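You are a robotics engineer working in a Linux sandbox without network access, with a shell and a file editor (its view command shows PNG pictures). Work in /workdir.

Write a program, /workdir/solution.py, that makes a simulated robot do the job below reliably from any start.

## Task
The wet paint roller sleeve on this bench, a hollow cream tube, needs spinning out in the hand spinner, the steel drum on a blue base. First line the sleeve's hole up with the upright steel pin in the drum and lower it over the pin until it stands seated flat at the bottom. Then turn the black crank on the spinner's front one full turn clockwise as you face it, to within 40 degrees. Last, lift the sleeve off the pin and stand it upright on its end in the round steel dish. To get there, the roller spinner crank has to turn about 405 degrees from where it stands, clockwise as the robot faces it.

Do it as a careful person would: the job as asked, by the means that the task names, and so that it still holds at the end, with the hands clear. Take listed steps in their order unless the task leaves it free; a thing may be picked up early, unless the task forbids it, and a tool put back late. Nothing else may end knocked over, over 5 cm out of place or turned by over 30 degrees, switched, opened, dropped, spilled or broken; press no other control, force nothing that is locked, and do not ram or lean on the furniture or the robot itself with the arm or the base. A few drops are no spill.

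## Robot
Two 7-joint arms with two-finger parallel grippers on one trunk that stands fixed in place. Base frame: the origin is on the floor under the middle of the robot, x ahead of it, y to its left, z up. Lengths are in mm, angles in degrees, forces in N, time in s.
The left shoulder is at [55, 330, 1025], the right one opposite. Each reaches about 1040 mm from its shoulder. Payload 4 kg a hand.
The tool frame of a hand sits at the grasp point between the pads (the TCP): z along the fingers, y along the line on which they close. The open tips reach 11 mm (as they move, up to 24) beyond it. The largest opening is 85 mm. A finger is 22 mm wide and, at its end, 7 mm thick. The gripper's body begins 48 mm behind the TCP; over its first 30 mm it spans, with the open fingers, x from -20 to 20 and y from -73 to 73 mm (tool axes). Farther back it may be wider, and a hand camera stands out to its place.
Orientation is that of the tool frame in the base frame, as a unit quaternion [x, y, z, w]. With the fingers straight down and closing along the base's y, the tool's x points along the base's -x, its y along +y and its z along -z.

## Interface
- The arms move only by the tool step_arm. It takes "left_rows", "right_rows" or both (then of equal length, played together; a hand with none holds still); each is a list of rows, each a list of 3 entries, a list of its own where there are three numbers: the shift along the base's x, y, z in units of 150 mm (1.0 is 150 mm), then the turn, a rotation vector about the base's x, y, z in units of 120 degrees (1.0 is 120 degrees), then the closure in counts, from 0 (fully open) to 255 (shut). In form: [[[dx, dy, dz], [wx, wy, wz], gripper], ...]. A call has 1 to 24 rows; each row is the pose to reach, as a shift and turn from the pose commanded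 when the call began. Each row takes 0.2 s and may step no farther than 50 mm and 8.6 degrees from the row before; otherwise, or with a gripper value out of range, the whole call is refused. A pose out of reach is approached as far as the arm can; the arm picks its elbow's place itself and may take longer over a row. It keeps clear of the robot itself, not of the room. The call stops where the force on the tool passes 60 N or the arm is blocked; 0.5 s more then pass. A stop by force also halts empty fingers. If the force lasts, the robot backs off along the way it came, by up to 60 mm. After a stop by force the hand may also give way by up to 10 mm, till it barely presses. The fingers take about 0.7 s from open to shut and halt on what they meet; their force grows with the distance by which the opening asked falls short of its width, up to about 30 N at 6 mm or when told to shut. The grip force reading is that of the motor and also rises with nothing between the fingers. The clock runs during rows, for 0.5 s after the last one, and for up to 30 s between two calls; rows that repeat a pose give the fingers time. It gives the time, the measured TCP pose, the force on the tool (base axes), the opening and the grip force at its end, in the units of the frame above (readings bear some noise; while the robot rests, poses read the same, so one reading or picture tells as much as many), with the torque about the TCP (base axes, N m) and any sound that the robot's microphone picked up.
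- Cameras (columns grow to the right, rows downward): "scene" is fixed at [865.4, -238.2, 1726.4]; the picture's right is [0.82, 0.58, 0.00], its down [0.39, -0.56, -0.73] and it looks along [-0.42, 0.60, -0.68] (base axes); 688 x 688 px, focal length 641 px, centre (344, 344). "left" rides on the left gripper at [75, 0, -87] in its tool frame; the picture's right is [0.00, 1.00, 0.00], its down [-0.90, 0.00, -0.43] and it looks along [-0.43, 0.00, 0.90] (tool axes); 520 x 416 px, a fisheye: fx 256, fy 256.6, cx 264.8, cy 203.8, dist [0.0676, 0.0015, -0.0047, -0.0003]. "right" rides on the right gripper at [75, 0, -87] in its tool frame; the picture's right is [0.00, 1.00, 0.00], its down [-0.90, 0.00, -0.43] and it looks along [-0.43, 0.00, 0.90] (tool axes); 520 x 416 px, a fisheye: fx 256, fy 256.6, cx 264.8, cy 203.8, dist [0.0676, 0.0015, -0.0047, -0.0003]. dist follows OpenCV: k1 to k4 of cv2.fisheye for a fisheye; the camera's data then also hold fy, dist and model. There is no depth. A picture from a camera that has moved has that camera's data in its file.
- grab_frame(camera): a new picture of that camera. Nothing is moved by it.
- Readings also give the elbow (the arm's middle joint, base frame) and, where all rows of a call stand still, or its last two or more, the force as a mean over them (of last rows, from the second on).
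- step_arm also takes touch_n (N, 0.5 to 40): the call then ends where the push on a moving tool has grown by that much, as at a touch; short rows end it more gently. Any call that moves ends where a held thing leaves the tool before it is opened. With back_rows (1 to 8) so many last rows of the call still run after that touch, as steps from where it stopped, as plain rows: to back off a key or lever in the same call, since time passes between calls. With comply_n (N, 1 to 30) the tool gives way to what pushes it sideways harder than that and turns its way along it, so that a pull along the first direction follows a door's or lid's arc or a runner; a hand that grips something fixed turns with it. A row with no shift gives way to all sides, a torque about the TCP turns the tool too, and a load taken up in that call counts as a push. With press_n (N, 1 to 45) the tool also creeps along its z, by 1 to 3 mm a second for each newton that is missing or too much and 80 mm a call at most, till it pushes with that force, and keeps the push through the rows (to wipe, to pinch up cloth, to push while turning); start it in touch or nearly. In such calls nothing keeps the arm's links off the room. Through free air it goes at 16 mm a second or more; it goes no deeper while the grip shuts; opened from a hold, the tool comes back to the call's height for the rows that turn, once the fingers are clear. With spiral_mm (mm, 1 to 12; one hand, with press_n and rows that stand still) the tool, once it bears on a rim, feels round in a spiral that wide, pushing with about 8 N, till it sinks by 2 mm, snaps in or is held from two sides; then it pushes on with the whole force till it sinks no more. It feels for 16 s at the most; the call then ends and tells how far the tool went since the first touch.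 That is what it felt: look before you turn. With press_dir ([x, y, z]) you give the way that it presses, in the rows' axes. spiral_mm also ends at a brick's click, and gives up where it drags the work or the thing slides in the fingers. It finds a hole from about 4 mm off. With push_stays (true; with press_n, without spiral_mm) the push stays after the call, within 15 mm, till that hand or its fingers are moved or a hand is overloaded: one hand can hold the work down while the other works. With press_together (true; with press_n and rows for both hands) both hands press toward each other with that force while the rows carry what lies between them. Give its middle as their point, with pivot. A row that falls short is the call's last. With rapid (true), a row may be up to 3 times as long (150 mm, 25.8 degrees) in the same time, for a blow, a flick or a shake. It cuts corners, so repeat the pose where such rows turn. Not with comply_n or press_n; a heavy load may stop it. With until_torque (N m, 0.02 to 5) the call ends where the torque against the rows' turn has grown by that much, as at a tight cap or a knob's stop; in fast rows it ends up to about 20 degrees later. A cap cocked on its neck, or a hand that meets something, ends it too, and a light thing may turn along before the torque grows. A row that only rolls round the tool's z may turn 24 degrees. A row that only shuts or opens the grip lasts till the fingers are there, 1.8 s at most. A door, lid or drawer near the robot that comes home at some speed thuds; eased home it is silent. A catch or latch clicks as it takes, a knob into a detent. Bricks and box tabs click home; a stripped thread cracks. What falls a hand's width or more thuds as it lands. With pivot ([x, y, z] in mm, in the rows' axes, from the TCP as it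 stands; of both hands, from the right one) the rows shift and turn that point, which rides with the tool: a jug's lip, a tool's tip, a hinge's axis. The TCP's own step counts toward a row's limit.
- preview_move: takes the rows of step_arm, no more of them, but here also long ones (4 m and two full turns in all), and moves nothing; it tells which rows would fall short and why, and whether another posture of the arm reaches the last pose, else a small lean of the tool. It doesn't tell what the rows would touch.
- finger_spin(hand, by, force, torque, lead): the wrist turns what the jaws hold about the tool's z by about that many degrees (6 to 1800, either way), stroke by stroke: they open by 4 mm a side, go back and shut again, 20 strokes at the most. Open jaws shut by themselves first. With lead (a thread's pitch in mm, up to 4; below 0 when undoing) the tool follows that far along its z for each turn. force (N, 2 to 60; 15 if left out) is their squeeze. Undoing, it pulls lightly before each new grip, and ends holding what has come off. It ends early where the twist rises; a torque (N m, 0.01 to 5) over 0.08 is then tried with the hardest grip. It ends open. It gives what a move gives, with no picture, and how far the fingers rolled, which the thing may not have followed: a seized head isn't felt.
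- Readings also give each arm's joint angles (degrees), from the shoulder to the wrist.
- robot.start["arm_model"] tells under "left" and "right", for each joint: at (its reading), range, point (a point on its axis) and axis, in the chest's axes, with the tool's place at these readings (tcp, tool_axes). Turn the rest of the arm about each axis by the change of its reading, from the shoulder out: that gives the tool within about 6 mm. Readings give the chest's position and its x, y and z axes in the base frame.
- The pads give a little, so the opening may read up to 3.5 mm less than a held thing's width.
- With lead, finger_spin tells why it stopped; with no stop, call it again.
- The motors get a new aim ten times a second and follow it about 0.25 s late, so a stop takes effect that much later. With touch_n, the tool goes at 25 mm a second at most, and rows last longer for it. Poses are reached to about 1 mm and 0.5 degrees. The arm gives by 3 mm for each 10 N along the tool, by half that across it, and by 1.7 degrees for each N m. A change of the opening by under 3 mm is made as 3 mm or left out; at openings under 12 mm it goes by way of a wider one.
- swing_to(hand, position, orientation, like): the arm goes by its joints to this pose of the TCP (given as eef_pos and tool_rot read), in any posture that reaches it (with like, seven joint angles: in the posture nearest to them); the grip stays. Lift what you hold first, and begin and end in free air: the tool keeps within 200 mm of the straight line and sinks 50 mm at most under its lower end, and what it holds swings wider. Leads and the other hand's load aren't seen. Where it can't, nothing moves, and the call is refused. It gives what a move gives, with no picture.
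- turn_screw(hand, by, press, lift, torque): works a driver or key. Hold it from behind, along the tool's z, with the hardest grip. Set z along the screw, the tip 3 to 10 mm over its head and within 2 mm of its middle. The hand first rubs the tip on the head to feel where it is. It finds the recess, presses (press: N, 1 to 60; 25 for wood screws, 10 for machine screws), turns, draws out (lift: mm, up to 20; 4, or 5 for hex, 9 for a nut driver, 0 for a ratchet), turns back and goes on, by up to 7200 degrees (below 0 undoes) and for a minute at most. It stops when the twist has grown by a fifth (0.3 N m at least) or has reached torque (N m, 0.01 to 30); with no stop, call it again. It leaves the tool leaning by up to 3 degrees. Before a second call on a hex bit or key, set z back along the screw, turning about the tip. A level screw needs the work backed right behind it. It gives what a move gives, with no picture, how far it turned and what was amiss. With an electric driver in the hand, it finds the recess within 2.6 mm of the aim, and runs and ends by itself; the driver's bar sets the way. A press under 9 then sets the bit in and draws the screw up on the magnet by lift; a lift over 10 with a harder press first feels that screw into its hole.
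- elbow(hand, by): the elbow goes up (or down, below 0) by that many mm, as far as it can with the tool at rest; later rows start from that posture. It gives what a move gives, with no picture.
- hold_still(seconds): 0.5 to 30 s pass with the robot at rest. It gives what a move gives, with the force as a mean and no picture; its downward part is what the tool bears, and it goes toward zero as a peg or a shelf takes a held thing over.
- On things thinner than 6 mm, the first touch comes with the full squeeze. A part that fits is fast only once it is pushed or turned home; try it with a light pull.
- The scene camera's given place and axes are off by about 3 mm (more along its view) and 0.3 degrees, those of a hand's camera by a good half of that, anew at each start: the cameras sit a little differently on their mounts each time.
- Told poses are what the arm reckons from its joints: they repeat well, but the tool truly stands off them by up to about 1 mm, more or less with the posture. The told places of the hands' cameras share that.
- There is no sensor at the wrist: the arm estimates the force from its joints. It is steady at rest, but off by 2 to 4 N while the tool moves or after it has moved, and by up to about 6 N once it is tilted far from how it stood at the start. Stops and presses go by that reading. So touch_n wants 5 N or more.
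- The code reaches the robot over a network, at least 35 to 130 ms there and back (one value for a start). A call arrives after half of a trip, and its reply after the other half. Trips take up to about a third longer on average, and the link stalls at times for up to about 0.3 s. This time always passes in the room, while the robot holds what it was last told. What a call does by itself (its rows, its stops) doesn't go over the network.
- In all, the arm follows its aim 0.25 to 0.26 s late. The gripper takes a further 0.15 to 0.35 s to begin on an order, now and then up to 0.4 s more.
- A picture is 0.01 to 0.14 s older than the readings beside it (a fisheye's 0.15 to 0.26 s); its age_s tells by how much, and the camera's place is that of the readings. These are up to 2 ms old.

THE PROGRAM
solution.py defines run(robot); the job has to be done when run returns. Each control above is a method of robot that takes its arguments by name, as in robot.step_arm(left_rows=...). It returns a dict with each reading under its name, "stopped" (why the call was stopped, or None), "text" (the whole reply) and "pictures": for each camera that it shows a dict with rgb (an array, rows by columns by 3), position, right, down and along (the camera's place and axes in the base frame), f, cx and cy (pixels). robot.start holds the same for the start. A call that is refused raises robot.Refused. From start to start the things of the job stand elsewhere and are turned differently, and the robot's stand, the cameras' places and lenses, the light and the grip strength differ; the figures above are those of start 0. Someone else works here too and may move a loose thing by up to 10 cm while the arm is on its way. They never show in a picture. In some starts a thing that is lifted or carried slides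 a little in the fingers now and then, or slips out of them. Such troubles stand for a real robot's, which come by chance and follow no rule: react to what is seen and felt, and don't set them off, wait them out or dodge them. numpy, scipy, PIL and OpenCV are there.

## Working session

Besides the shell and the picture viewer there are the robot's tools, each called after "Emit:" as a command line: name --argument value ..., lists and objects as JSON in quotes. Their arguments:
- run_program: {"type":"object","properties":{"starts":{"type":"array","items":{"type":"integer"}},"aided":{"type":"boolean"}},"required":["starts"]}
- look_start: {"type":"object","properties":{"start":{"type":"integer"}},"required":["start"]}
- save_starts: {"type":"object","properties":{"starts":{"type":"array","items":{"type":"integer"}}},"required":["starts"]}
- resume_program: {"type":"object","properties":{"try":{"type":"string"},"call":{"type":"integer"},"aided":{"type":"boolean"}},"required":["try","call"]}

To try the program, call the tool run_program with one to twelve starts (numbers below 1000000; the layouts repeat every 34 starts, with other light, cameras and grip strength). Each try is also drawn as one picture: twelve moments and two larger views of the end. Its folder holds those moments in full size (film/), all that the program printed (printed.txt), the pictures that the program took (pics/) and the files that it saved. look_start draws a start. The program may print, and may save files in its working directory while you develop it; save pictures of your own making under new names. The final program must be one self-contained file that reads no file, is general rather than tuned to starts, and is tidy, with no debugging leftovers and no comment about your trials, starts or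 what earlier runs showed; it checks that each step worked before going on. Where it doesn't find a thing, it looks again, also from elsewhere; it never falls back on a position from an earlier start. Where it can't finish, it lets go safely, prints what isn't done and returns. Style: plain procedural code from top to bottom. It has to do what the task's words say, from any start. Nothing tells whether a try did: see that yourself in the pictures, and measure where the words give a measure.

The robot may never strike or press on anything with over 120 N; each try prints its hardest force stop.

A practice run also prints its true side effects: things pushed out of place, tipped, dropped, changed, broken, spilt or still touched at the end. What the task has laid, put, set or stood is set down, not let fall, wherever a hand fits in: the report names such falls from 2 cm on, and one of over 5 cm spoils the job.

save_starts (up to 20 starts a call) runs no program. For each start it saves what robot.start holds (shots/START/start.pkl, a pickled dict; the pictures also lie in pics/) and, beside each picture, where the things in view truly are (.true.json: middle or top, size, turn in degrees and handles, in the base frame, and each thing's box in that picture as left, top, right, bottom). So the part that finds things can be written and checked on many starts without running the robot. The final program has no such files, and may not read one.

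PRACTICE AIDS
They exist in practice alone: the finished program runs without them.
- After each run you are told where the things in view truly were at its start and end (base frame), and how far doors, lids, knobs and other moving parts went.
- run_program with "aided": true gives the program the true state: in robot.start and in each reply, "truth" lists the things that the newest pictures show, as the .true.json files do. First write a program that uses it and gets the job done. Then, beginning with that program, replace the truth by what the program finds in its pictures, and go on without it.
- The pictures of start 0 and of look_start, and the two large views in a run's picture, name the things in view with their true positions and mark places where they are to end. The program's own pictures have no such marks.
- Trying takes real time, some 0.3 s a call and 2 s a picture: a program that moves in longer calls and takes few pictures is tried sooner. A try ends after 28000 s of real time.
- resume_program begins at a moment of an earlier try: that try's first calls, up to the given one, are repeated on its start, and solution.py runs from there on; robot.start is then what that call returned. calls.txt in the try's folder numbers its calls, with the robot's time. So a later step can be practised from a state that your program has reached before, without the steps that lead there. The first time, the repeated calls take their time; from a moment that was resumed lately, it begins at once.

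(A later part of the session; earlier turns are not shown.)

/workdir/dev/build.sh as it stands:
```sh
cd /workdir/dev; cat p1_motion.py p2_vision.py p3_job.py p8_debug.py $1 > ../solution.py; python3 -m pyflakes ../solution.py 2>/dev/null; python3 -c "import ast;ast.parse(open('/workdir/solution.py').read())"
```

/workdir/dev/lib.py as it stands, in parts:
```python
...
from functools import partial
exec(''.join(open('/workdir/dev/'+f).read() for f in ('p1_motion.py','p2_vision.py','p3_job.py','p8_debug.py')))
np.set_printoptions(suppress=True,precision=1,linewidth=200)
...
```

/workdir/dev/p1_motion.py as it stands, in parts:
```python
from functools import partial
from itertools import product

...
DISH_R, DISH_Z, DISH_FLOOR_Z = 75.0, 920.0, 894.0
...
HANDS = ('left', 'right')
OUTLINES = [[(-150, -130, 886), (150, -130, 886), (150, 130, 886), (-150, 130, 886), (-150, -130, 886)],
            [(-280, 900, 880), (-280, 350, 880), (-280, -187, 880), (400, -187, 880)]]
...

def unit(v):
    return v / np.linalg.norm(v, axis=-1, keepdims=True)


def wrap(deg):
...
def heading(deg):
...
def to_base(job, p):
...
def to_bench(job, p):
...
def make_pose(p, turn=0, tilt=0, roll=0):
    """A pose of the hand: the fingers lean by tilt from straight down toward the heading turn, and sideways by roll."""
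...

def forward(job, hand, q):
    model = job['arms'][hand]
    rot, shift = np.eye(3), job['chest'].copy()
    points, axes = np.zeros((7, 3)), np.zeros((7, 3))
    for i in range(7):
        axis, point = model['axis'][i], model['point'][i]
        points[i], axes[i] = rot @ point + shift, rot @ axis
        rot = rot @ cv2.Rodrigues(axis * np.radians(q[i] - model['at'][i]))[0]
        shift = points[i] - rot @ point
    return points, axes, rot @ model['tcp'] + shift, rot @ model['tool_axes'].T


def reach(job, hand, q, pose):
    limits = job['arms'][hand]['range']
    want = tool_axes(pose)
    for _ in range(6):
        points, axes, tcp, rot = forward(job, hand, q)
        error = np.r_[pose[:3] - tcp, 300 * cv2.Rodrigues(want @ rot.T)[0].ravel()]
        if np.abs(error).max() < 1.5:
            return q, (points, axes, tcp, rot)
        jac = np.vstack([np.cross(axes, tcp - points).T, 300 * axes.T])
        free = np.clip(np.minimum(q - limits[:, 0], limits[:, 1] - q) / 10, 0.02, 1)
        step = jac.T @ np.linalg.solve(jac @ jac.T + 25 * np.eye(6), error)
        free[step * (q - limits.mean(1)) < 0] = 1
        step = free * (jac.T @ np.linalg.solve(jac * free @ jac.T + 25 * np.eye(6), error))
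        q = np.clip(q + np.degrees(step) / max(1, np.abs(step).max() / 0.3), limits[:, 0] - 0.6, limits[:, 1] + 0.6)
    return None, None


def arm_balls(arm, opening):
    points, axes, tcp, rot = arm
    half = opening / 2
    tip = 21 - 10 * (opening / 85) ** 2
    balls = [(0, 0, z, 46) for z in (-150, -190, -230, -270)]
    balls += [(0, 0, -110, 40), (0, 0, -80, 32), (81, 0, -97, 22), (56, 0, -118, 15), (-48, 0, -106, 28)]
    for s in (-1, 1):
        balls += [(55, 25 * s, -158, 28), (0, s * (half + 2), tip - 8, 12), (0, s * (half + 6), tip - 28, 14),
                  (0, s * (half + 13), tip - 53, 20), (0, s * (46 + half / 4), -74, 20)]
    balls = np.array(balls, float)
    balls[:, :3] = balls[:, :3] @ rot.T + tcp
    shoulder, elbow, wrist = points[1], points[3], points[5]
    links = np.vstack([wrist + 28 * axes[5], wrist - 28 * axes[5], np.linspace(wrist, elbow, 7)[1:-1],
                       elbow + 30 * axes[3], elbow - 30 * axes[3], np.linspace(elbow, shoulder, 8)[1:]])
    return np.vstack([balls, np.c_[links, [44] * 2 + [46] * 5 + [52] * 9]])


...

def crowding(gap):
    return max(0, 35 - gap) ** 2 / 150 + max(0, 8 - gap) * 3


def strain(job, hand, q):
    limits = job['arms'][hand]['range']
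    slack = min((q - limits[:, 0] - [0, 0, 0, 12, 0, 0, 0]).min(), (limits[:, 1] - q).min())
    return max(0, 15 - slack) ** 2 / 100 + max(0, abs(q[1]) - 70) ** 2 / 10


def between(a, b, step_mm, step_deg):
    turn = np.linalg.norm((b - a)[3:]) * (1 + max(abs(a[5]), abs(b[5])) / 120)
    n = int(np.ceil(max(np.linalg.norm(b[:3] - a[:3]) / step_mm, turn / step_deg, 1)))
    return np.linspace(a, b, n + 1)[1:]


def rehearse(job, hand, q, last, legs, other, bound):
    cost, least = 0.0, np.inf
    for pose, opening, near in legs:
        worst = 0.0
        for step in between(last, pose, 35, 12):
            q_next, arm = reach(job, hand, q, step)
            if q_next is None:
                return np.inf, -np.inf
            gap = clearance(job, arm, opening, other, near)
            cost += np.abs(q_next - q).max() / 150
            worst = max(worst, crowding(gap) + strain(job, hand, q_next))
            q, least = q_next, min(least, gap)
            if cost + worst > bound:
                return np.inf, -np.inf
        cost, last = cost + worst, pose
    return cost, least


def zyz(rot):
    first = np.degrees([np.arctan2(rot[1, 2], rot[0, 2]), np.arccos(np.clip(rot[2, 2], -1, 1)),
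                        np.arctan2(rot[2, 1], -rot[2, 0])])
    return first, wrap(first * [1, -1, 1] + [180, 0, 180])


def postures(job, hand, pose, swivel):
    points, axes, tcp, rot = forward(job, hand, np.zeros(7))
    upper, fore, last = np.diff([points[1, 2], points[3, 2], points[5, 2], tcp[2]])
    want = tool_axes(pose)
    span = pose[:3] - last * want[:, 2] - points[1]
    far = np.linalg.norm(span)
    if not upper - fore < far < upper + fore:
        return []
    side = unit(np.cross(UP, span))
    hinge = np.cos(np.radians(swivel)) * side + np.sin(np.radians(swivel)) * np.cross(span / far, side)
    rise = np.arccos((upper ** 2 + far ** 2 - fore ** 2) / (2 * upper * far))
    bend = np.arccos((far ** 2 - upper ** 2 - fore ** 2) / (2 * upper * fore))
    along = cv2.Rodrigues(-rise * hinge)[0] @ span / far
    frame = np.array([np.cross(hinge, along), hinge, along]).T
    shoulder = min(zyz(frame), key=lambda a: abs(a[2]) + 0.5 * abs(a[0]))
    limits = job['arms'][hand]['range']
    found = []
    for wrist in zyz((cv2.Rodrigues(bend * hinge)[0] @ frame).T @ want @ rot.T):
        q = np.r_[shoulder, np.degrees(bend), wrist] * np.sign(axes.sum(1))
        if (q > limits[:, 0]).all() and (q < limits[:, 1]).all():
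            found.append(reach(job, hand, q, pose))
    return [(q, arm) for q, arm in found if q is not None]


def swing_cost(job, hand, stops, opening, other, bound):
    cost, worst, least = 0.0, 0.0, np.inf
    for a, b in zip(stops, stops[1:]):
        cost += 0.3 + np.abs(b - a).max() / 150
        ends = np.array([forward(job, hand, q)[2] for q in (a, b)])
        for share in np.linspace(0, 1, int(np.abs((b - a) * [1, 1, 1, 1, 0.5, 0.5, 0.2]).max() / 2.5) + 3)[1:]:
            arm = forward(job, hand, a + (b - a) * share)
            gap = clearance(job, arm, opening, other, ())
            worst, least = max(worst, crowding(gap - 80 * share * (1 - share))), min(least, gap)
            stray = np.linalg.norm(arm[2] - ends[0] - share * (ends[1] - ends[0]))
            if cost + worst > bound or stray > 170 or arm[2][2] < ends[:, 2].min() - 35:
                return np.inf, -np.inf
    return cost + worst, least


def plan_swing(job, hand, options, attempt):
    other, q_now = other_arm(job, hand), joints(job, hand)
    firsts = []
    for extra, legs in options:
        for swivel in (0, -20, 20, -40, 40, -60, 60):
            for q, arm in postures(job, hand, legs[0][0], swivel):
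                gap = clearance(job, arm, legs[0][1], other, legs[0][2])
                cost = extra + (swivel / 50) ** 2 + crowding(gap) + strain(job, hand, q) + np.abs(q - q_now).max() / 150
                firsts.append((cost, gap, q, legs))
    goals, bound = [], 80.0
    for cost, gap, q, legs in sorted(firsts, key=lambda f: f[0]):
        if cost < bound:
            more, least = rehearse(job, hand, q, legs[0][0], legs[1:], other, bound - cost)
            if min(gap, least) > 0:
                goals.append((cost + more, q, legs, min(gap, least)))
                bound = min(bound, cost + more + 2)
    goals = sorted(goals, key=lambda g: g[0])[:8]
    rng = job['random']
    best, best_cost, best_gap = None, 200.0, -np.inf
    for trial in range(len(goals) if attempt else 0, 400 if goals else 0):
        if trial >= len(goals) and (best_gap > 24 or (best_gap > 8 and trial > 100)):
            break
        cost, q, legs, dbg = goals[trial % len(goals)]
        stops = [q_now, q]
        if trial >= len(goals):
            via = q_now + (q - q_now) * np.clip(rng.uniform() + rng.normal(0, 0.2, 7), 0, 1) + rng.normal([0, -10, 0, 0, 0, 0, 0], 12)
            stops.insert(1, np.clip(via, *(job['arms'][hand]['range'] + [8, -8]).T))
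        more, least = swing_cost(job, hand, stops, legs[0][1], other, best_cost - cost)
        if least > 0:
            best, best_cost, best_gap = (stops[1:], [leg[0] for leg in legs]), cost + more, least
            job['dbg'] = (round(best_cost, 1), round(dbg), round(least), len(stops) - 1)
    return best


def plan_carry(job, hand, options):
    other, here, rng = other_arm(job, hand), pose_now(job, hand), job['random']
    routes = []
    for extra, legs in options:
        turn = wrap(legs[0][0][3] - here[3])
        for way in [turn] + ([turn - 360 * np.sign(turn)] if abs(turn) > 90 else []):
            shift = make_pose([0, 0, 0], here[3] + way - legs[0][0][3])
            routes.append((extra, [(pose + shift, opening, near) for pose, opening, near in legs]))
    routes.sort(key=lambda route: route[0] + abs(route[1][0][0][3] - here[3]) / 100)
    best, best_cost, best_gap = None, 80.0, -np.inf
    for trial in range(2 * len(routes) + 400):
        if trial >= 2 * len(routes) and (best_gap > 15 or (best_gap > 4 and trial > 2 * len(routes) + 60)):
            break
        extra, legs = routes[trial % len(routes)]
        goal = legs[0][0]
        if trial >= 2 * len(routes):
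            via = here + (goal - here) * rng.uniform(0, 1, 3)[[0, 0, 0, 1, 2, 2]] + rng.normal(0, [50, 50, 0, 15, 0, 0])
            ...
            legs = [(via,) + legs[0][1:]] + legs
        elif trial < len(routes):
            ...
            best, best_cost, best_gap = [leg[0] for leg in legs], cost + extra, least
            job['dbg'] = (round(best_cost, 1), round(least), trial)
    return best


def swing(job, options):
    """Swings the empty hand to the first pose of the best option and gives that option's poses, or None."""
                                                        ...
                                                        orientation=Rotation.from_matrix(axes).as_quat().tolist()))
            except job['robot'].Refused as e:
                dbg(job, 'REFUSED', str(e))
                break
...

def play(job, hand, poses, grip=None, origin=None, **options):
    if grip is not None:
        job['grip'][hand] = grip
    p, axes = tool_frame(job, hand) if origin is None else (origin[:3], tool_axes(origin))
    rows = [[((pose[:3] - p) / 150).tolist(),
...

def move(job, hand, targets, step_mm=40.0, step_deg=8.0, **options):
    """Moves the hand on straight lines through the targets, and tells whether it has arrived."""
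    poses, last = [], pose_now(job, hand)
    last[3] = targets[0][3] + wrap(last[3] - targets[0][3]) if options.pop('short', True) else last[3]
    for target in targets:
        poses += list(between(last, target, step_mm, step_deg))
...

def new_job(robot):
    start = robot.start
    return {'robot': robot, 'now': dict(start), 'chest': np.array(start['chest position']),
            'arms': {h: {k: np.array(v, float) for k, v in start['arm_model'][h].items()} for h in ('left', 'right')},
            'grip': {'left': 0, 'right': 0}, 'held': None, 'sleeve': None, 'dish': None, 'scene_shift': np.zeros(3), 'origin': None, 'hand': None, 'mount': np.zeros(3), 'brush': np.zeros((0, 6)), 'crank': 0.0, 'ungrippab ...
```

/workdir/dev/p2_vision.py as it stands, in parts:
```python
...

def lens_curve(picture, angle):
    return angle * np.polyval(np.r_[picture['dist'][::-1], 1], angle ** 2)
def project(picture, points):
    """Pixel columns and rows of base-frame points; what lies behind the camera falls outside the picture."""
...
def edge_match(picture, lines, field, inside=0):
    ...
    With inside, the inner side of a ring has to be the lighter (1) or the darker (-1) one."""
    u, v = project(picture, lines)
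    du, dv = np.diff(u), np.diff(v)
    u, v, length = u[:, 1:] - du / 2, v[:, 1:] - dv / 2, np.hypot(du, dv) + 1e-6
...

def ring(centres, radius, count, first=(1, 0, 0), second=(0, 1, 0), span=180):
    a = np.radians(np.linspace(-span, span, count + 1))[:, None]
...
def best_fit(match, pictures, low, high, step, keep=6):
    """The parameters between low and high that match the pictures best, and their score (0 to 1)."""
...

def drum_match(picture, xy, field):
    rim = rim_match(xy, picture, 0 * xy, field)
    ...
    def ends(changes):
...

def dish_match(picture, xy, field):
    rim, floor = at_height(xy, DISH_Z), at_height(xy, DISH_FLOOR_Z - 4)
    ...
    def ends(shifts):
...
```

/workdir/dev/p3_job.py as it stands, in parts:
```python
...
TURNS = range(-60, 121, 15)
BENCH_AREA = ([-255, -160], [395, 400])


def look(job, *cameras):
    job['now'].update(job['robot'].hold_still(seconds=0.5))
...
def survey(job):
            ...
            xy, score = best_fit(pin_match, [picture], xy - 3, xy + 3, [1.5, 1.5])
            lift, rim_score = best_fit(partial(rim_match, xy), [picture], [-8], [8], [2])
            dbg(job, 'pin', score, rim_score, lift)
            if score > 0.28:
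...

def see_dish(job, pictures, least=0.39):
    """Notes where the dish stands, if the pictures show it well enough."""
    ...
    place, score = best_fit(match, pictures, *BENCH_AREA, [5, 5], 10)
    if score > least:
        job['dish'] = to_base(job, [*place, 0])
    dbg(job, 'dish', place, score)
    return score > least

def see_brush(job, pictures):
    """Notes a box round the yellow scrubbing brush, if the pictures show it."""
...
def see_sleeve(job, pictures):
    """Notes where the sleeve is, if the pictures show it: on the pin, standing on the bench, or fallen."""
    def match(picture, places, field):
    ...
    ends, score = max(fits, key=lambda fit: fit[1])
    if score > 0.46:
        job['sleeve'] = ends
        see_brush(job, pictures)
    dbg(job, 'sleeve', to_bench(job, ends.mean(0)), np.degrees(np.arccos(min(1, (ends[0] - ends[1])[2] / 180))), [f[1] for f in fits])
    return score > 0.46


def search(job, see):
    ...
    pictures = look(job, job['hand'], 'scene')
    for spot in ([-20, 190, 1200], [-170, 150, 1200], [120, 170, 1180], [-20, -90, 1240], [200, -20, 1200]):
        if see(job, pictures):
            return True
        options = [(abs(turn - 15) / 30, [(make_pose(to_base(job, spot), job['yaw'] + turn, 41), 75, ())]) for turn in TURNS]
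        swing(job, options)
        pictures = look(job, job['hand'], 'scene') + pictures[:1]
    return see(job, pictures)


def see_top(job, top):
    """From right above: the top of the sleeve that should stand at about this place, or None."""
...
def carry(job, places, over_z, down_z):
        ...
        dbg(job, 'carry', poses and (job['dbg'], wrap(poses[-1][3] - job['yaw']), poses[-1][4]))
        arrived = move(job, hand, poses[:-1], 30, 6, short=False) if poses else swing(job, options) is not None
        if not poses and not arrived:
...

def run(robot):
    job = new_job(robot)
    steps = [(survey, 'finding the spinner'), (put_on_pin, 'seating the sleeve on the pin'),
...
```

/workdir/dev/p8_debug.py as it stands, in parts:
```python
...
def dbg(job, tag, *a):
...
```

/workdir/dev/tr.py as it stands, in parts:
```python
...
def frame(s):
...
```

```bash
cd /workdir/dev; python3 - <<'E'
def sub(f,pairs):
    s=open(f).read()
    for a,b in pairs:
        assert s.count(a)==1,(f,a,s.count(a))
        s=s.replace(a,b)
    open(f,'w').write(s)
def doc(sig,text): return (sig+'\n',sig+'\n    """'+text+'"""\n')
sub('p1_motion.py',[
("from functools import partial\n",'''"""Spins out the paint roller sleeve: over the spinner's pin, one turn of the crank, then upright into the dish.

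Things are found by matching their outlines with the edges in the pictures. Moves are rehearsed on a model of the arm
and of the fixed furniture before they are made. Lengths are in mm, angles in degrees. The bench frame has its origin
on the floor under the pin, u pointing into the bench and v to the left; it is measured at the start.
"""
from functools import partial
'''),
("OUTLINES = [[","""
# The fixed furniture in the bench frame. Outlines: the spinner's plate and the bench's edge. Boxes: two corners each.
OUTLINES = [["""),
("def unit(v):\n","# ---------------------------------------------------------------- frames and poses\n\ndef unit(v):\n"),
("def forward(job, hand, q):\n",'''# ---------------------------------------------------------------- the model of the arm

def forward(job, hand, q):
    """The arm at these joint angles: its joints' points and axes, and its tool's place and axes."""
'''),
doc("def reach(job, hand, q, pose):","The joint angles near q that reach the pose, and the arm at them; both None if there are none."),
doc("def arm_balls(arm, opening):","Balls (x, y, z, radius) that cover the arm; the last 14 are forearm and upper arm."),
doc("def crowding(gap):","The cost of passing something with this gap."),
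("""def strain(job, hand, q):
    limits = job['arms'][hand]['range']
    slack = min((q - limits[:, 0] - [0, 0, 0, 12, 0, 0, 0]).min(), (limits[:, 1] - q).min())
    return max(0, 15 - slack) ** 2 / 100 + max(0, abs(q[1]) - 70) ** 2 / 10
""",'''def strain(job, hand, q):
    """The cost of a posture with a joint near its limit or a low elbow."""
    limits, elbow = job['arms'][hand]['range'], np.eye(7)[3]
    slack = min((q - limits[:, 0] - 12 * elbow).min(), (limits[:, 1] - q - 4 * elbow).min())
    return max(0, 15 - slack) ** 2 / 100 + max(0, 2 - slack) + max(0, abs(q[1]) - 70) ** 2 / 10
'''),
doc("def between(a, b, step_mm, step_deg):","Even steps from the pose a to the pose b, without a."),
doc("def rehearse(job, hand, q, last, legs, other, bound):","Cost and least gap of a way of straight legs; a leg is a pose, the fingers' opening and what may be touched."),
doc("def zyz(rot):","Both sets of z-y-z angles of a rotation."),
doc("def postures(job, hand, pose, swivel):","The joint angles and arms that reach the pose with the elbow swivelled this far from its highest place."),
("def swing_cost(job, hand, stops, opening, other, bound):\n",'''# ---------------------------------------------------------------- moving

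def swing_cost(job, hand, stops, opening, other, bound):
    """Cost and least gap of swinging through these sets of joint angles."""
'''),
doc("def plan_swing(job, hand, options, attempt):","Of the options (a cost and legs each), the best one: the stops of a swing to its first pose, and its poses."),
("goals.append((cost + more, q, legs, min(gap, least)))","goals.append((cost + more, q, legs))"),
("cost, q, legs, dbg = goals","cost, q, legs = goals"),
("(round(best_cost, 1), round(dbg), round(least)","(round(best_cost, 1), round(least)"),
doc("def plan_carry(job, hand, options):","The poses of a clear way of straight legs from here through the best of the options, or None."),
("""except job['robot'].Refused as e:
                dbg(job, 'REFUSED', str(e))""","""except job['robot'].Refused:
                dbg(job, 'REFUSED', str(sys.exc_info()[1]))"""),
("""def play(job, hand, poses, grip=None, origin=None, **options):
    if grip is not None:
        job['grip'][hand] = grip
""",'''def play(job, hand, poses, closure=None, origin=None, **options):
    """Plays the poses as the rows of one call, and gives the reason why that was cut short, or None."""
    if closure is not None:
        job['grip'][hand] = closure
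'''),
("def move(job, hand, targets, step_mm=40.0, step_deg=8.0, **options):","def move(job, hand, targets, step_mm=40.0, step_deg=8.0, shortest_turn=True, **options):"),
("""    last[3] = targets[0][3] + wrap(last[3] - targets[0][3]) if options.pop('short', True) else last[3]
""","""    if shortest_turn:
        last[3] = targets[0][3] + wrap(last[3] - targets[0][3])
"""),
])
s=open('p1_motion.py').read(); open('p1_motion.py','w').write(s[:s.index('\n\ndef new_job')])
sub('p2_vision.py',[
doc("def lens_curve(picture, angle):","How far from the centre, in focal lengths, the fisheye shows a ray at this angle."),
doc("def ring(centres, radius, count, first=(1, 0, 0), second=(0, 1, 0), span=180):","Arcs round the centres that reach by span to both sides of the first axis."),
doc("def drum_match(picture, xy, field):","Match of the drum's rim and wall, and of the seat and the pin in it."),
doc("def dish_match(picture, xy, field):","Match of the dish's rim and of the far edge of its floor."),
("""    u, v = project(picture, lines)
    du, dv""","""    u, v = project(picture, lines)
    du, dv"""),
])
sub('p3_job.py',[
("short=False","shortest_turn=False"),
doc("def look(job, *cameras):","New pictures, taken once the arm has come to rest."),
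("lift, rim_score = best_fit(partial(rim_match, xy), [picture], [-8], [8], [2])","lift = best_fit(partial(rim_match, xy), [picture], [-8], [8], [2])[0]"),
("score, rim_score, lift","score, lift"),
("def see_dish(job, pictures, least=0.39):","def see_dish(job, pictures):"),
("""    if score > least:
        job['dish']""","""    if score > 0.39:
        job['dish']"""),
("return score > least","return score > 0.39"),
('''    """Notes where the sleeve is, if the pictures show it: on the pin, standing on the bench, or fallen."""''',
 '''    """Notes where the sleeve is: on the pin, standing on the bench, or fallen. A faint fit has to be found twice."""'''),
("""    if score > 0.46:
        job['sleeve'] = ends
        see_brush(job, pictures)
""","""    again = any(np.linalg.norm(ends.mean(0) - middle) < 5 for middle in job['faint fits'])
    found = score > (0.38 if again else 0.46)
    job['faint fits'] = [] if found else job['faint fits'] + [ends.mean(0)]
    if found:
        job['sleeve'] = ends
        see_brush(job, pictures)
"""),
("    return score > 0.46\n","    return found\n"),
("def run(robot):\n",'''def new_job(robot):
    """What the program knows; None stands for what hasn't been seen yet."""
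    start = robot.start
    return {
        'robot': robot,
        'now': dict(start),                 # the newest readings
        'chest': np.array(start['chest position']),
        'arms': {hand: {key: np.array(value, float) for key, value in start['arm_model'][hand].items()} for hand in HANDS},
        'grip': {'left': 0, 'right': 0},    # the closures last asked for
        'hand': None,                       # the hand that does the job
        'mount': np.zeros(3),               # how far its camera is off, in tool axes
        'scene_shift': np.zeros(3),         # how far the scene camera is off
        'origin': None,                     # the bench frame's place
        'yaw': None,                        # and its heading
        'sleeve': None,                     # top and foot, as last seen or set down
        'held': None,                       # top and foot in the tool frame, while it is in the hand
        'faint fits': [],                   # where the sleeve has seemed to be
        'ungrippable': [],                  # where it has lain out of every grip's reach
        'dish': None,
        'brush': np.zeros((0, 6)),          # its box, once seen
        'crank': 0.0,                       # its angle, counted on through whole turns
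        'crank_grip': None,                 # the hand's orientation at the crank
        'random': np.random.default_rng(0),
    }


def run(robot):
'''),
])
E
grep -n "crank_grip\|crank_pose" p3_job.py
```

```text
574:def crank_pose(job, angle, turn, tilt):
584:        circle = [crank_pose(job, angle, job['yaw'] + turn, tilt) for angle in range(0, 361, 30)]
589:        job['crank_grip'] = poses[0][3:]
606:        move(job, hand, [raised(crank_pose(job, side, *job['crank_grip']), OVER_CRANK_Z)])
613:    hand, pose = job['hand'], crank_pose(job, job['crank'], *job['crank_grip'])
618:            path = [crank_pose(job, angle, *job['crank_grip']) for angle in angles]
695:        'crank_grip': None,                 # the hand's orientation at the crank
```

```bash
cd /workdir/dev; python3 - <<'E'
def sub(f,pairs):
    s=open(f).read()
    for a,b in pairs:
        assert s.count(a)==1,(f,a,s.count(a))
        s=s.replace(a,b)
    open(f,'w').write(s)
sub('p3_job.py',[
("job['crank_grip'] = poses[0][3:]","job['crank_grip'] = poses[0][3:5]"),
("# the hand's orientation at the crank","# the hand's turn and tilt at the crank"),
("""    for spot in ([-20, 190, 1200], [-170, 150, 1200], [120, 170, 1180], [-20, -90, 1240], [200, -20, 1200]):
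        if see(job, pictures):
            return True
        options = [(abs(turn - 15) / 30, [(make_pose(to_base(job, spot), job['yaw'] + turn, 41), 75, ())]) for turn in TURNS]
        swing(job, options)
        pictures = look(job, job['hand'], 'scene') + pictures[:1]
    return see(job, pictures)
""","""    if see(job, pictures):
        return True
    for spot in to_base(job, VIEWPOINTS):
        if swing(job, [(abs(turn - 15) / 30, [(make_pose(spot, job['yaw'] + turn, 41), 75, ())]) for turn in TURNS]):
            pictures = look(job, job['hand'], 'scene') + pictures[:1]
            if see(job, pictures):
                return True
    return False
"""),
("BENCH_AREA = ([-255, -160], [395, 400])\n","BENCH_AREA = ([-255, -160], [395, 400])\nVIEWPOINTS = ([-20, 190, 1200], [-170, 150, 1200], [120, 170, 1180], [-20, -90, 1240], [200, -20, 1200])\n"),
])
E
grep -n "\[3:\]" p*_*.py | grep -v p9 | cut -c1-160
cat > p9_moved.py <<'E'

_see_sleeve, _see_dish, _carry = see_sleeve, see_dish, carry
ST = {'s': 0, 'd': 0}
def off(job, k):
    rng = np.random.default_rng(int(abs(job['origin'][0]) * 100) + k)
    return rng.choice([18, 25, 35, 50, 70, 95]) * heading(rng.uniform(0, 360))
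def see_sleeve(job, pictures):
    r = _see_sleeve(job, pictures)
    if r and not ST['s']:
        ST['s'] = 1
        for k in range(50):
            o = off(job, k); p = to_bench(job, job['sleeve'][0] + o)
            if 175 < p[1] < 260: break
        job['sleeve'] = job['sleeve'] + o; dbg(job, 'MOVED sleeve', o)
    return r
def see_dish(job, pictures):
    r = _see_dish(job, pictures)
    if r and not ST['d']:
        for k in range(50):
            o = off(job, 100 + k); p = to_bench(job, job['dish'] + o)
            if 200 < p[1] < 260: break
        job['dish'] = job['dish'] + o; dbg(job, 'MOVED dish', o)
    return r
def carry(job, places, over_z, down_z):
    if down_z == DISH_FLOOR_Z: ST['d'] = 1
    return _carry(job, places, over_z, down_z)
E
sh build.sh p9_moved.py
```

```text
p1_motion.py:84:    return make_pose([pose[0], pose[1], z], *pose[3:])
p1_motion.py:233:    turn = np.linalg.norm((b - a)[3:]) * (1 + max(abs(a[5]), abs(b[5])) / 120)
p2_vision.py:45:            a, b = (box[:3] - eye) / rays, (box[3:] - eye) / rays
p3_job.py:290:        move(job, hand, [make_pose(top - DEPTH * UP, *here[3:])])
p3_job.py:310:    pose = make_pose(top - DEPTH * UP, *poses[0][3:])
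p3_job.py:529:                before = make_pose(pose[:3] - 85 * tool_axes(pose)[:, 2], *pose[3:])
```

Emit:
run_program --starts '[35,37,40,43,47,50]' --aided true

```text
start 35: the program ran to its end; ended at 161 s after 108 calls; force stops 0; side effects: none; picture: runs/028_start35/film.png
truly, at the start (base frame, mm): wet roller sleeve middle [654.0, -369.0, 970.0], turned -25.0 degrees; roller spinner spindle floor top [437.0, -522.0, 1002.0], turned -135.0 degrees; roller spinner crank middle [313.0, -431.0, 999.0], turned to -45.0 degrees (shut 0.0, open 360.0); steel parts dish middle [539.0, -155.0, 901.0], turned 40.0 degrees; roller spinner spindle middle [437.0, -522.0, 1039.0], turned to -180.0 degrees (shut 0.0, open 360.0); paint shaker timer dial middle [621.0, -161.0, 1160.0], turned to 0.0 degrees (shut 0.0, open 240.0); paint shaker stop button middle [610.0, -186.0, 1070.0], slid to -0.0 (shut 0.0, open 4.0); paint shaker start button middle [646.0, -151.0, 1070.0], slid to -0.0 (shut 0.0, open 4.0); barn red paint can middle [628.0, -34.0, 941.0], turned -135.0 degrees; paint shaker door middle [773.0, -20.0, 1131.0], turned to 0.0 degrees (shut 0.0, open 110.0)
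truly, at the end (base frame, mm): wet roller sleeve middle [541.0, -154.0, 984.0], turned 85.0 degrees; roller spinner spindle floor top [437.0, -522.0, 1002.0], turned -135.0 degrees; roller spinner crank middle [306.0, -437.0, 980.0], turned to 350.8 degrees (shut 0.0, open 360.0); steel parts dish middle [539.0, -155.0, 901.0], turned 40.0 degrees; paint shaker timer dial middle [621.0, -161.0, 1160.0], turned to 0.0 degrees (shut 0.0, open 240.0); paint shaker stop button middle [610.0, -186.0, 1070.0], slid to -0.0 (shut 0.0, open 4.0); paint shaker start button middle [646.0, -151.0, 1070.0], slid to -0.0 (shut 0.0, open 4.0); paint shaker door middle [773.0, -20.0, 1131.0], turned to 0.0 degrees (shut 0.0, open 110.0); barn red paint can middle [628.0, -34.0, 941.0], turned -135.0 degrees; paint shaker clamp plate middle [900.0, -143.0, 1177.0], slid to 0.0 (shut 0.0, open 50.0); paint shaker cradle middle [900.0, -143.0, 1084.0], slid to -0.0 (shut -12.0, open 12.0); sky blue paint can middle [720.0, 58.0, 941.0], turned -135.0 degrees; roller spinner spindle middle [437.0, -522.0, 1039.0], turned to 1403.4 degrees (shut 0.0, open 360.0)
truly, parts that move: roller spinner crank turns from 0 (shut) to 360 (open) degrees: -45 at the start, -45 to 350.8 on the way, 350.8 at the end; roller spinner spindle turns from 0 (shut) to 360 (open) degrees: -180 at the start, -180 to 1403.4 on the way, 1403.4 at the end; paint shaker timer dial turns from 0 (shut) to 240 (open) degrees: 0 at the start, 0 to 0 on the way, 0 at the end; paint shaker stop button slides from 0 (shut) to 4 (open) mm: -0 at the start, -0 to -0 on the way, -0 at the end; paint shaker start button slides from 0 (shut) to 4 (open) mm: -0 at the start, -0 to -0 on the way, -0 at the end; paint shaker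 door turns from 0 (shut) to 110 (open) degrees: 0 at the start, 0 to 0 on the way, 0 at the end; paint shaker cradle slides from -12 (shut) to 12 (open) mm: -0 at the start, -0 to -0 on the way, -0 at the end; paint shaker handle turns from 0 (shut) to 1440 (open) degrees: 0 at the start, 0 to 0 on the way, 0 at the end
Done. lost 0

start 37: the program ran to its end; ended at 165 s after 108 calls; force stops 0; side effects: none; picture: runs/028_start37/film.png
truly, at the start (base frame, mm): wet roller sleeve middle [676.0, -404.0, 970.0], turned -154.0 degrees; roller spinner spindle floor top [437.0, -522.0, 1002.0], turned -135.0 degrees; roller spinner crank middle [313.0, -431.0, 999.0], turned to -45.0 degrees (shut 0.0, open 360.0); steel parts dish middle [475.0, -217.0, 901.0], turned 129.0 degrees; paint shaker timer dial middle [621.0, -161.0, 1160.0], turned to 0.0 degrees (shut 0.0, open 240.0); roller spinner spindle middle [437.0, -522.0, 1039.0], turned to -180.0 degrees (shut 0.0, open 360.0); paint shaker stop button middle [610.0, -186.0, 1070.0], slid to -0.0 (shut 0.0, open 4.0); paint shaker start button middle [646.0, -151.0, 1070.0], slid to -0.0 (shut 0.0, open 4.0); barn red paint can middle [628.0, -34.0, 941.0], turned -135.0 degrees; paint shaker door middle [773.0, -20.0, 1131.0], turned to 0.0 degrees (shut 0.0, open 110.0)
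truly, at the end (base frame, mm): wet roller sleeve middle [476.0, -217.0, 984.0], turned 23.0 degrees; roller spinner spindle floor top [437.0, -522.0, 1002.0], turned -135.0 degrees; roller spinner crank middle [306.0, -437.0, 980.0], turned to 350.7 degrees (shut 0.0, open 360.0); steel parts dish middle [475.0, -217.0, 901.0], turned 129.0 degrees; paint shaker timer dial middle [621.0, -161.0, 1160.0], turned to 0.0 degrees (shut 0.0, open 240.0); paint shaker stop button middle [610.0, -186.0, 1070.0], slid to -0.0 (shut 0.0, open 4.0); paint shaker start button middle [646.0, -151.0, 1070.0], slid to -0.0 (shut 0.0, open 4.0); roller spinner spindle middle [437.0, -522.0, 1039.0], turned to 1402.8 degrees (shut 0.0, open 360.0); paint shaker door middle [773.0, -20.0, 1131.0], turned to 0.0 degrees (shut 0.0, open 110.0); barn red paint can middle [628.0, -34.0, 941.0], turned -135.0 degrees
truly, parts that move: roller spinner crank turns from 0 (shut) to 360 (open) degrees: -45 at the start, -45 to 350.7 on the way, 350.7 at the end; paint shaker timer dial turns from 0 (shut) to 240 (open) degrees: 0 at the start, 0 to 0 on the way, 0 at the end; roller spinner spindle turns from 0 (shut) to 360 (open) degrees: -180 at the start, -180 to 1402.8 on the way, 1402.8 at the end; paint shaker stop button slides from 0 (shut) to 4 (open) mm: -0 at the start, -0 to -0 on the way, -0 at the end; paint shaker start button slides from 0 (shut) to 4 (open) mm: -0 at the start, -0 to -0 on the way, -0 at the end; paint shaker door turns from 0 (shut) to 110 (open) degrees: 0 at the start, 0 to 0 on the way, 0 at the end; paint shaker cradle slides from -12 (shut) to 12 (open) mm: -0 at the start, -0 to -0 on the way, -0 at the end
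Done. lost 0

start 40: the program ran to its end; ended at 185 s after 118 calls; force stops 0; side effects: none; picture: runs/028_start40/film.png
truly, at the start (base frame, mm): wet roller sleeve middle [557.0, -739.0, 970.0], turned -78.0 degrees; roller spinner spindle floor top [331.0, -698.0, 1002.0], turned -135.0 degrees; roller spinner crank middle [207.0, -608.0, 999.0], turned to -45.0 degrees (shut 0.0, open 360.0); steel parts dish middle [374.0, -388.0, 901.0], turned -2.0 degrees; paint shaker timer dial middle [515.0, -338.0, 1160.0], turned to 0.0 degrees (shut 0.0, open 240.0); paint shaker stop button middle [504.0, -363.0, 1070.0], slid to -0.0 (shut 0.0, open 4.0); paint shaker start button middle [540.0, -327.0, 1070.0], slid to -0.0 (shut 0.0, open 4.0); roller spinner spindle middle [331.0, -698.0, 1039.0], turned to -180.0 degrees (shut 0.0, open 360.0); paint shaker door middle [667.0, -197.0, 1131.0], turned to 0.0 degrees (shut 0.0, open 110.0); barn red paint can middle [522.0, -211.0, 941.0], turned -135.0 degrees; sky blue paint can middle [614.0, -119.0, 941.0], turned -135.0 degrees
truly, at the end (base frame, mm): wet roller sleeve middle [373.0, -390.0, 984.0], turned 11.0 degrees; roller spinner spindle floor top [331.0, -698.0, 1002.0], turned -135.0 degrees; roller spinner crank middle [200.0, -614.0, 980.0], turned to 351.0 degrees (shut 0.0, open 360.0); steel parts dish middle [374.0, -388.0, 901.0], turned -2.0 degrees; paint shaker timer dial middle [515.0, -338.0, 1160.0], turned to 0.0 degrees (shut 0.0, open 240.0); paint shaker stop button middle [504.0, -363.0, 1070.0], slid to -0.0 (shut 0.0, open 4.0); paint shaker start button middle [540.0, -327.0, 1070.0], slid to -0.0 (shut 0.0, open 4.0); roller spinner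 spindle middle [331.0, -698.0, 1039.0], turned to 1404.0 degrees (shut 0.0, open 360.0); paint shaker door middle [667.0, -197.0, 1131.0], turned to 0.0 degrees (shut 0.0, open 110.0); barn red paint can middle [522.0, -211.0, 941.0], turned -135.0 degrees; paint shaker clamp plate middle [794.0, -320.0, 1177.0], slid to 0.0 (shut 0.0, open 50.0)
truly, parts that move: roller spinner crank turns from 0 (shut) to 360 (open) degrees: -45 at the start, -45.2 to 351.3 on the way, 351 at the end; paint shaker timer dial turns from 0 (shut) to 240 (open) degrees: 0 at the start, 0 to 0 on the way, 0 at the end; paint shaker stop button slides from 0 (shut) to 4 (open) mm: -0 at the start, -0 to -0 on the way, -0 at the end; paint shaker start button slides from 0 (shut) to 4 (open) mm: -0 at the start, -0 to -0 on the way, -0 at the end; roller spinner spindle turns from 0 (shut) to 360 (open) degrees: -180 at the start, -181 to 1405.4 on the way, 1404 at the end; paint shaker door turns from 0 (shut) to 110 (open) degrees: 0 at the start, 0 to 0 on the way, 0 at the end; paint shaker cradle slides from -12 (shut) to 12 (open) mm: -0 at the start, -0 to -0 on the way, -0 at the end; paint shaker clamp plate slides from 0 (shut) to 50 (open) mm: 0 at the start, 0 to 0 on the way, 0 at the end
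Done. lost 0

start 43: the program ran to its end; ended at 412 s after 251 calls; force stops 0; side effects: none; picture: runs/028_start43/film.png
truly, at the start (base frame, mm): wet roller sleeve middle [586.0, -2.0, 970.0], turned 65.0 degrees; roller spinner spindle floor top [678.0, -260.0, 1002.0], turned -90.0 degrees; roller spinner crank middle [526.0, -284.0, 999.0], turned to -45.0 degrees (shut 0.0, open 360.0); steel parts dish middle [459.0, -76.0, 901.0], turned 91.0 degrees; paint shaker timer dial middle [553.0, 125.0, 1160.0], turned to 0.0 degrees (shut 0.0, open 240.0); paint shaker stop button middle [563.0, 100.0, 1070.0], slid to -0.0 (shut 0.0, open 4.0); paint shaker start button middle [563.0, 150.0, 1070.0], slid to -0.0 (shut 0.0, open 4.0); barn red paint can middle [468.0, 220.0, 941.0], turned -90.0 degrees; paint shaker door middle [561.0, 332.0, 1131.0], turned to 0.0 degrees (shut 0.0, open 110.0); roller spinner spindle middle [678.0, -260.0, 1039.0], turned to -180.0 degrees (shut 0.0, open 360.0)
truly, at the end (base frame, mm): wet roller sleeve middle [461.0, -77.0, 984.0], turned 21.0 degrees; roller spinner spindle floor top [678.0, -260.0, 1002.0], turned -90.0 degrees; roller spinner crank middle [526.0, -293.0, 981.0], turned to 350.4 degrees (shut 0.0, open 360.0); steel parts dish middle [459.0, -76.0, 901.0], turned 91.0 degrees; paint shaker timer dial middle [553.0, 125.0, 1160.0], turned to 0.0 degrees (shut 0.0, open 240.0); paint shaker stop button middle [563.0, 100.0, 1070.0], slid to -0.0 (shut 0.0, open 4.0); paint shaker start button middle [563.0, 150.0, 1070.0], slid to -0.0 (shut 0.0, open 4.0); paint shaker door middle [561.0, 332.0, 1131.0], turned to 0.0 degrees (shut 0.0, open 110.0); barn red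 paint can middle [468.0, 220.0, 941.0], turned -90.0 degrees; sky blue paint can middle [468.0, 350.0, 941.0], turned -90.0 degrees; roller spinner spindle middle [678.0, -260.0, 1039.0], turned to 1401.6 degrees (shut 0.0, open 360.0)
truly, parts that move: roller spinner crank turns from 0 (shut) to 360 (open) degrees: -45 at the start, -45 to 350.6 on the way, 350.4 at the end; paint shaker timer dial turns from 0 (shut) to 240 (open) degrees: 0 at the start, 0 to 0 on the way, 0 at the end; paint shaker stop button slides from 0 (shut) to 4 (open) mm: -0 at the start, -0 to -0 on the way, -0 at the end; paint shaker start button slides from 0 (shut) to 4 (open) mm: -0 at the start, -0 to -0 on the way, -0 at the end; paint shaker door turns from 0 (shut) to 110 (open) degrees: 0 at the start, 0 to 0 on the way, 0 at the end; roller spinner spindle turns from 0 (shut) to 360 (open) degrees: -180 at the start, -180 to 1402.4 on the way, 1401.6 at the end; paint shaker cradle slides from -12 (shut) to 12 (open) mm: -0 at the start, -0 to -0 on the way, -0 at the end
Done. lost 4

start 47: the program ran to its end; ended at 201 s after 139 calls; force stops 0; side effects: none; picture: runs/028_start47/film.png
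truly, at the start (base frame, mm): wet roller sleeve middle [745.0, -421.0, 970.0], turned -9.0 degrees; roller spinner crank middle [383.0, -502.0, 999.0], turned to -45.0 degrees (shut 0.0, open 360.0); steel parts dish middle [566.0, -278.0, 901.0], turned -174.0 degrees; roller spinner spindle middle [508.0, -593.0, 1039.0], turned to -180.0 degrees (shut 0.0, open 360.0); paint shaker timer dial middle [692.0, -232.0, 1160.0], turned to 0.0 degrees (shut 0.0, open 240.0); paint shaker stop button middle [681.0, -257.0, 1070.0], slid to -0.0 (shut 0.0, open 4.0); barn red paint can middle [699.0, -105.0, 941.0], turned -135.0 degrees
truly, at the end (base frame, mm): wet roller sleeve middle [564.0, -279.0, 984.0], turned 172.0 degrees; roller spinner crank middle [377.0, -508.0, 981.0], turned to 349.9 degrees (shut 0.0, open 360.0); steel parts dish middle [566.0, -278.0, 901.0], turned -174.0 degrees; paint shaker timer dial middle [692.0, -232.0, 1160.0], turned to 0.0 degrees (shut 0.0, open 240.0); paint shaker stop button middle [681.0, -257.0, 1070.0], slid to -0.0 (shut 0.0, open 4.0); paint shaker start button middle [716.0, -222.0, 1070.0], slid to -0.0 (shut 0.0, open 4.0); paint shaker door middle [843.0, -91.0, 1131.0], turned to 0.0 degrees (shut 0.0, open 110.0); barn red paint can middle [699.0, -105.0, 941.0], turned -135.0 degrees; roller spinner spindle middle [508.0, -593.0, 1039.0], turned to 1399.6 degrees (shut 0.0, open 360.0); paint shaker cradle middle [971.0, -214.0, 1084.0], slid to -0.0 (shut -12.0, open 12.0); sky blue paint can middle [791.0, -13.0, 941.0], turned -135.0 degrees
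truly, parts that move: roller spinner crank turns from 0 (shut) to 360 (open) degrees: -45 at the start, -45.7 to 350 on the way, 349.9 at the end; roller spinner spindle turns from 0 (shut) to 360 (open) degrees: -180 at the start, -182.9 to 1399.9 on the way, 1399.6 at the end; paint shaker timer dial turns from 0 (shut) to 240 (open) degrees: 0 at the start, 0 to 0 on the way, 0 at the end; paint shaker stop button slides from 0 (shut) to 4 (open) mm: -0 at the start, -0 to -0 on the way, -0 at the end; paint shaker cradle slides from -12 (shut) to 12 (open) mm: -0 at the start, -0 to -0 on the way, -0 at the end; paint shaker door turns from 0 (shut) to 110 (open) degrees: 0 at the start, 0 to 0 on the way, 0 at the end; paint shaker start button slides from 0 (shut) to 4 (open) mm: -0 at the start, -0 to -0 on the way, -0 at the end
Done. lost 1

start 50: the program ran to its end; ended at 219 s after 141 calls; force stops 0; side effects: none; picture: runs/028_start50/film.png
truly, at the start (base frame, mm): wet roller sleeve middle [123.0, 873.0, 970.0], turned -180.0 degrees; roller spinner spindle floor top [410.0, 728.0, 1002.0], turned 0.0 degrees; roller spinner crank middle [434.0, 576.0, 999.0], turned to -45.0 degrees (shut 0.0, open 360.0); steel parts dish middle [196.0, 552.0, 901.0], turned 140.0 degrees; paint shaker timer dial middle [25.0, 603.0, 1160.0], turned to 0.0 degrees (shut 0.0, open 240.0); paint shaker stop button middle [50.0, 613.0, 1070.0], slid to -0.0 (shut 0.0, open 4.0); roller spinner spindle middle [410.0, 728.0, 1039.0], turned to -180.0 degrees (shut 0.0, open 360.0); paint shaker start button middle [0.0, 613.0, 1070.0], slid to -0.0 (shut 0.0, open 4.0); paint shaker plug middle [140.0, 1101.0, 1140.0], turned 0.0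 degrees; paint shaker cord middle [86.0, 1059.0, 948.0]; scrubbing brush middle [267.0, 1051.0, 922.0], turned 0.0 degrees
truly, at the end (base frame, mm): wet roller sleeve middle [196.0, 550.0, 984.0], turned 128.0 degrees; roller spinner crank middle [443.0, 576.0, 980.0], turned to 351.3 degrees (shut 0.0, open 360.0); steel parts dish middle [196.0, 552.0, 901.0], turned 140.0 degrees; paint shaker timer dial middle [25.0, 603.0, 1160.0], turned to 0.0 degrees (shut 0.0, open 240.0); paint shaker stop button middle [50.0, 613.0, 1070.0], slid to -0.0 (shut 0.0, open 4.0); paint shaker start button middle [0.0, 613.0, 1070.0], slid to -0.0 (shut 0.0, open 4.0); roller spinner spindle middle [410.0, 728.0, 1039.0], turned to 1405.4 degrees (shut 0.0, open 360.0); barn red paint can middle [-70.0, 518.0, 941.0], turned 0.0 degrees; paint shaker door middle [-182.0, 611.0, 1131.0], turned to 0.0 degrees (shut 0.0, open 110.0); paint shaker handle middle [-147.0, 788.0, 1341.0], turned to 0.0 degrees (shut 0.0, open 1440.0)
truly, parts that move: roller spinner crank turns from 0 (shut) to 360 (open) degrees: -45 at the start, -45 to 351.6 on the way, 351.3 at the end; paint shaker timer dial turns from 0 (shut) to 240 (open) degrees: 0 at the start, 0 to 0 on the way, 0 at the end; paint shaker stop button slides from 0 (shut) to 4 (open) mm: -0 at the start, -0 to -0 on the way, -0 at the end; roller spinner spindle turns from 0 (shut) to 360 (open) degrees: -180 at the start, -180 to 1406.4 on the way, 1405.4 at the end; paint shaker start button slides from 0 (shut) to 4 (open) mm: -0 at the start, -0 to -0 on the way, -0 at the end; paint shaker cradle slides from -12 (shut) to 12 (open) mm: -0 at the start, -0 to -0 on the way, -0 at the end; paint shaker clamp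 plate slides from 0 (shut) to 50 (open) mm: 0 at the start, 0 to 0 on the way, 0 at the end; paint shaker handle turns from 0 (shut) to 1440 (open) degrees: 0 at the start, 0 to 0 on the way, 0 at the end
Done. lost 1
```

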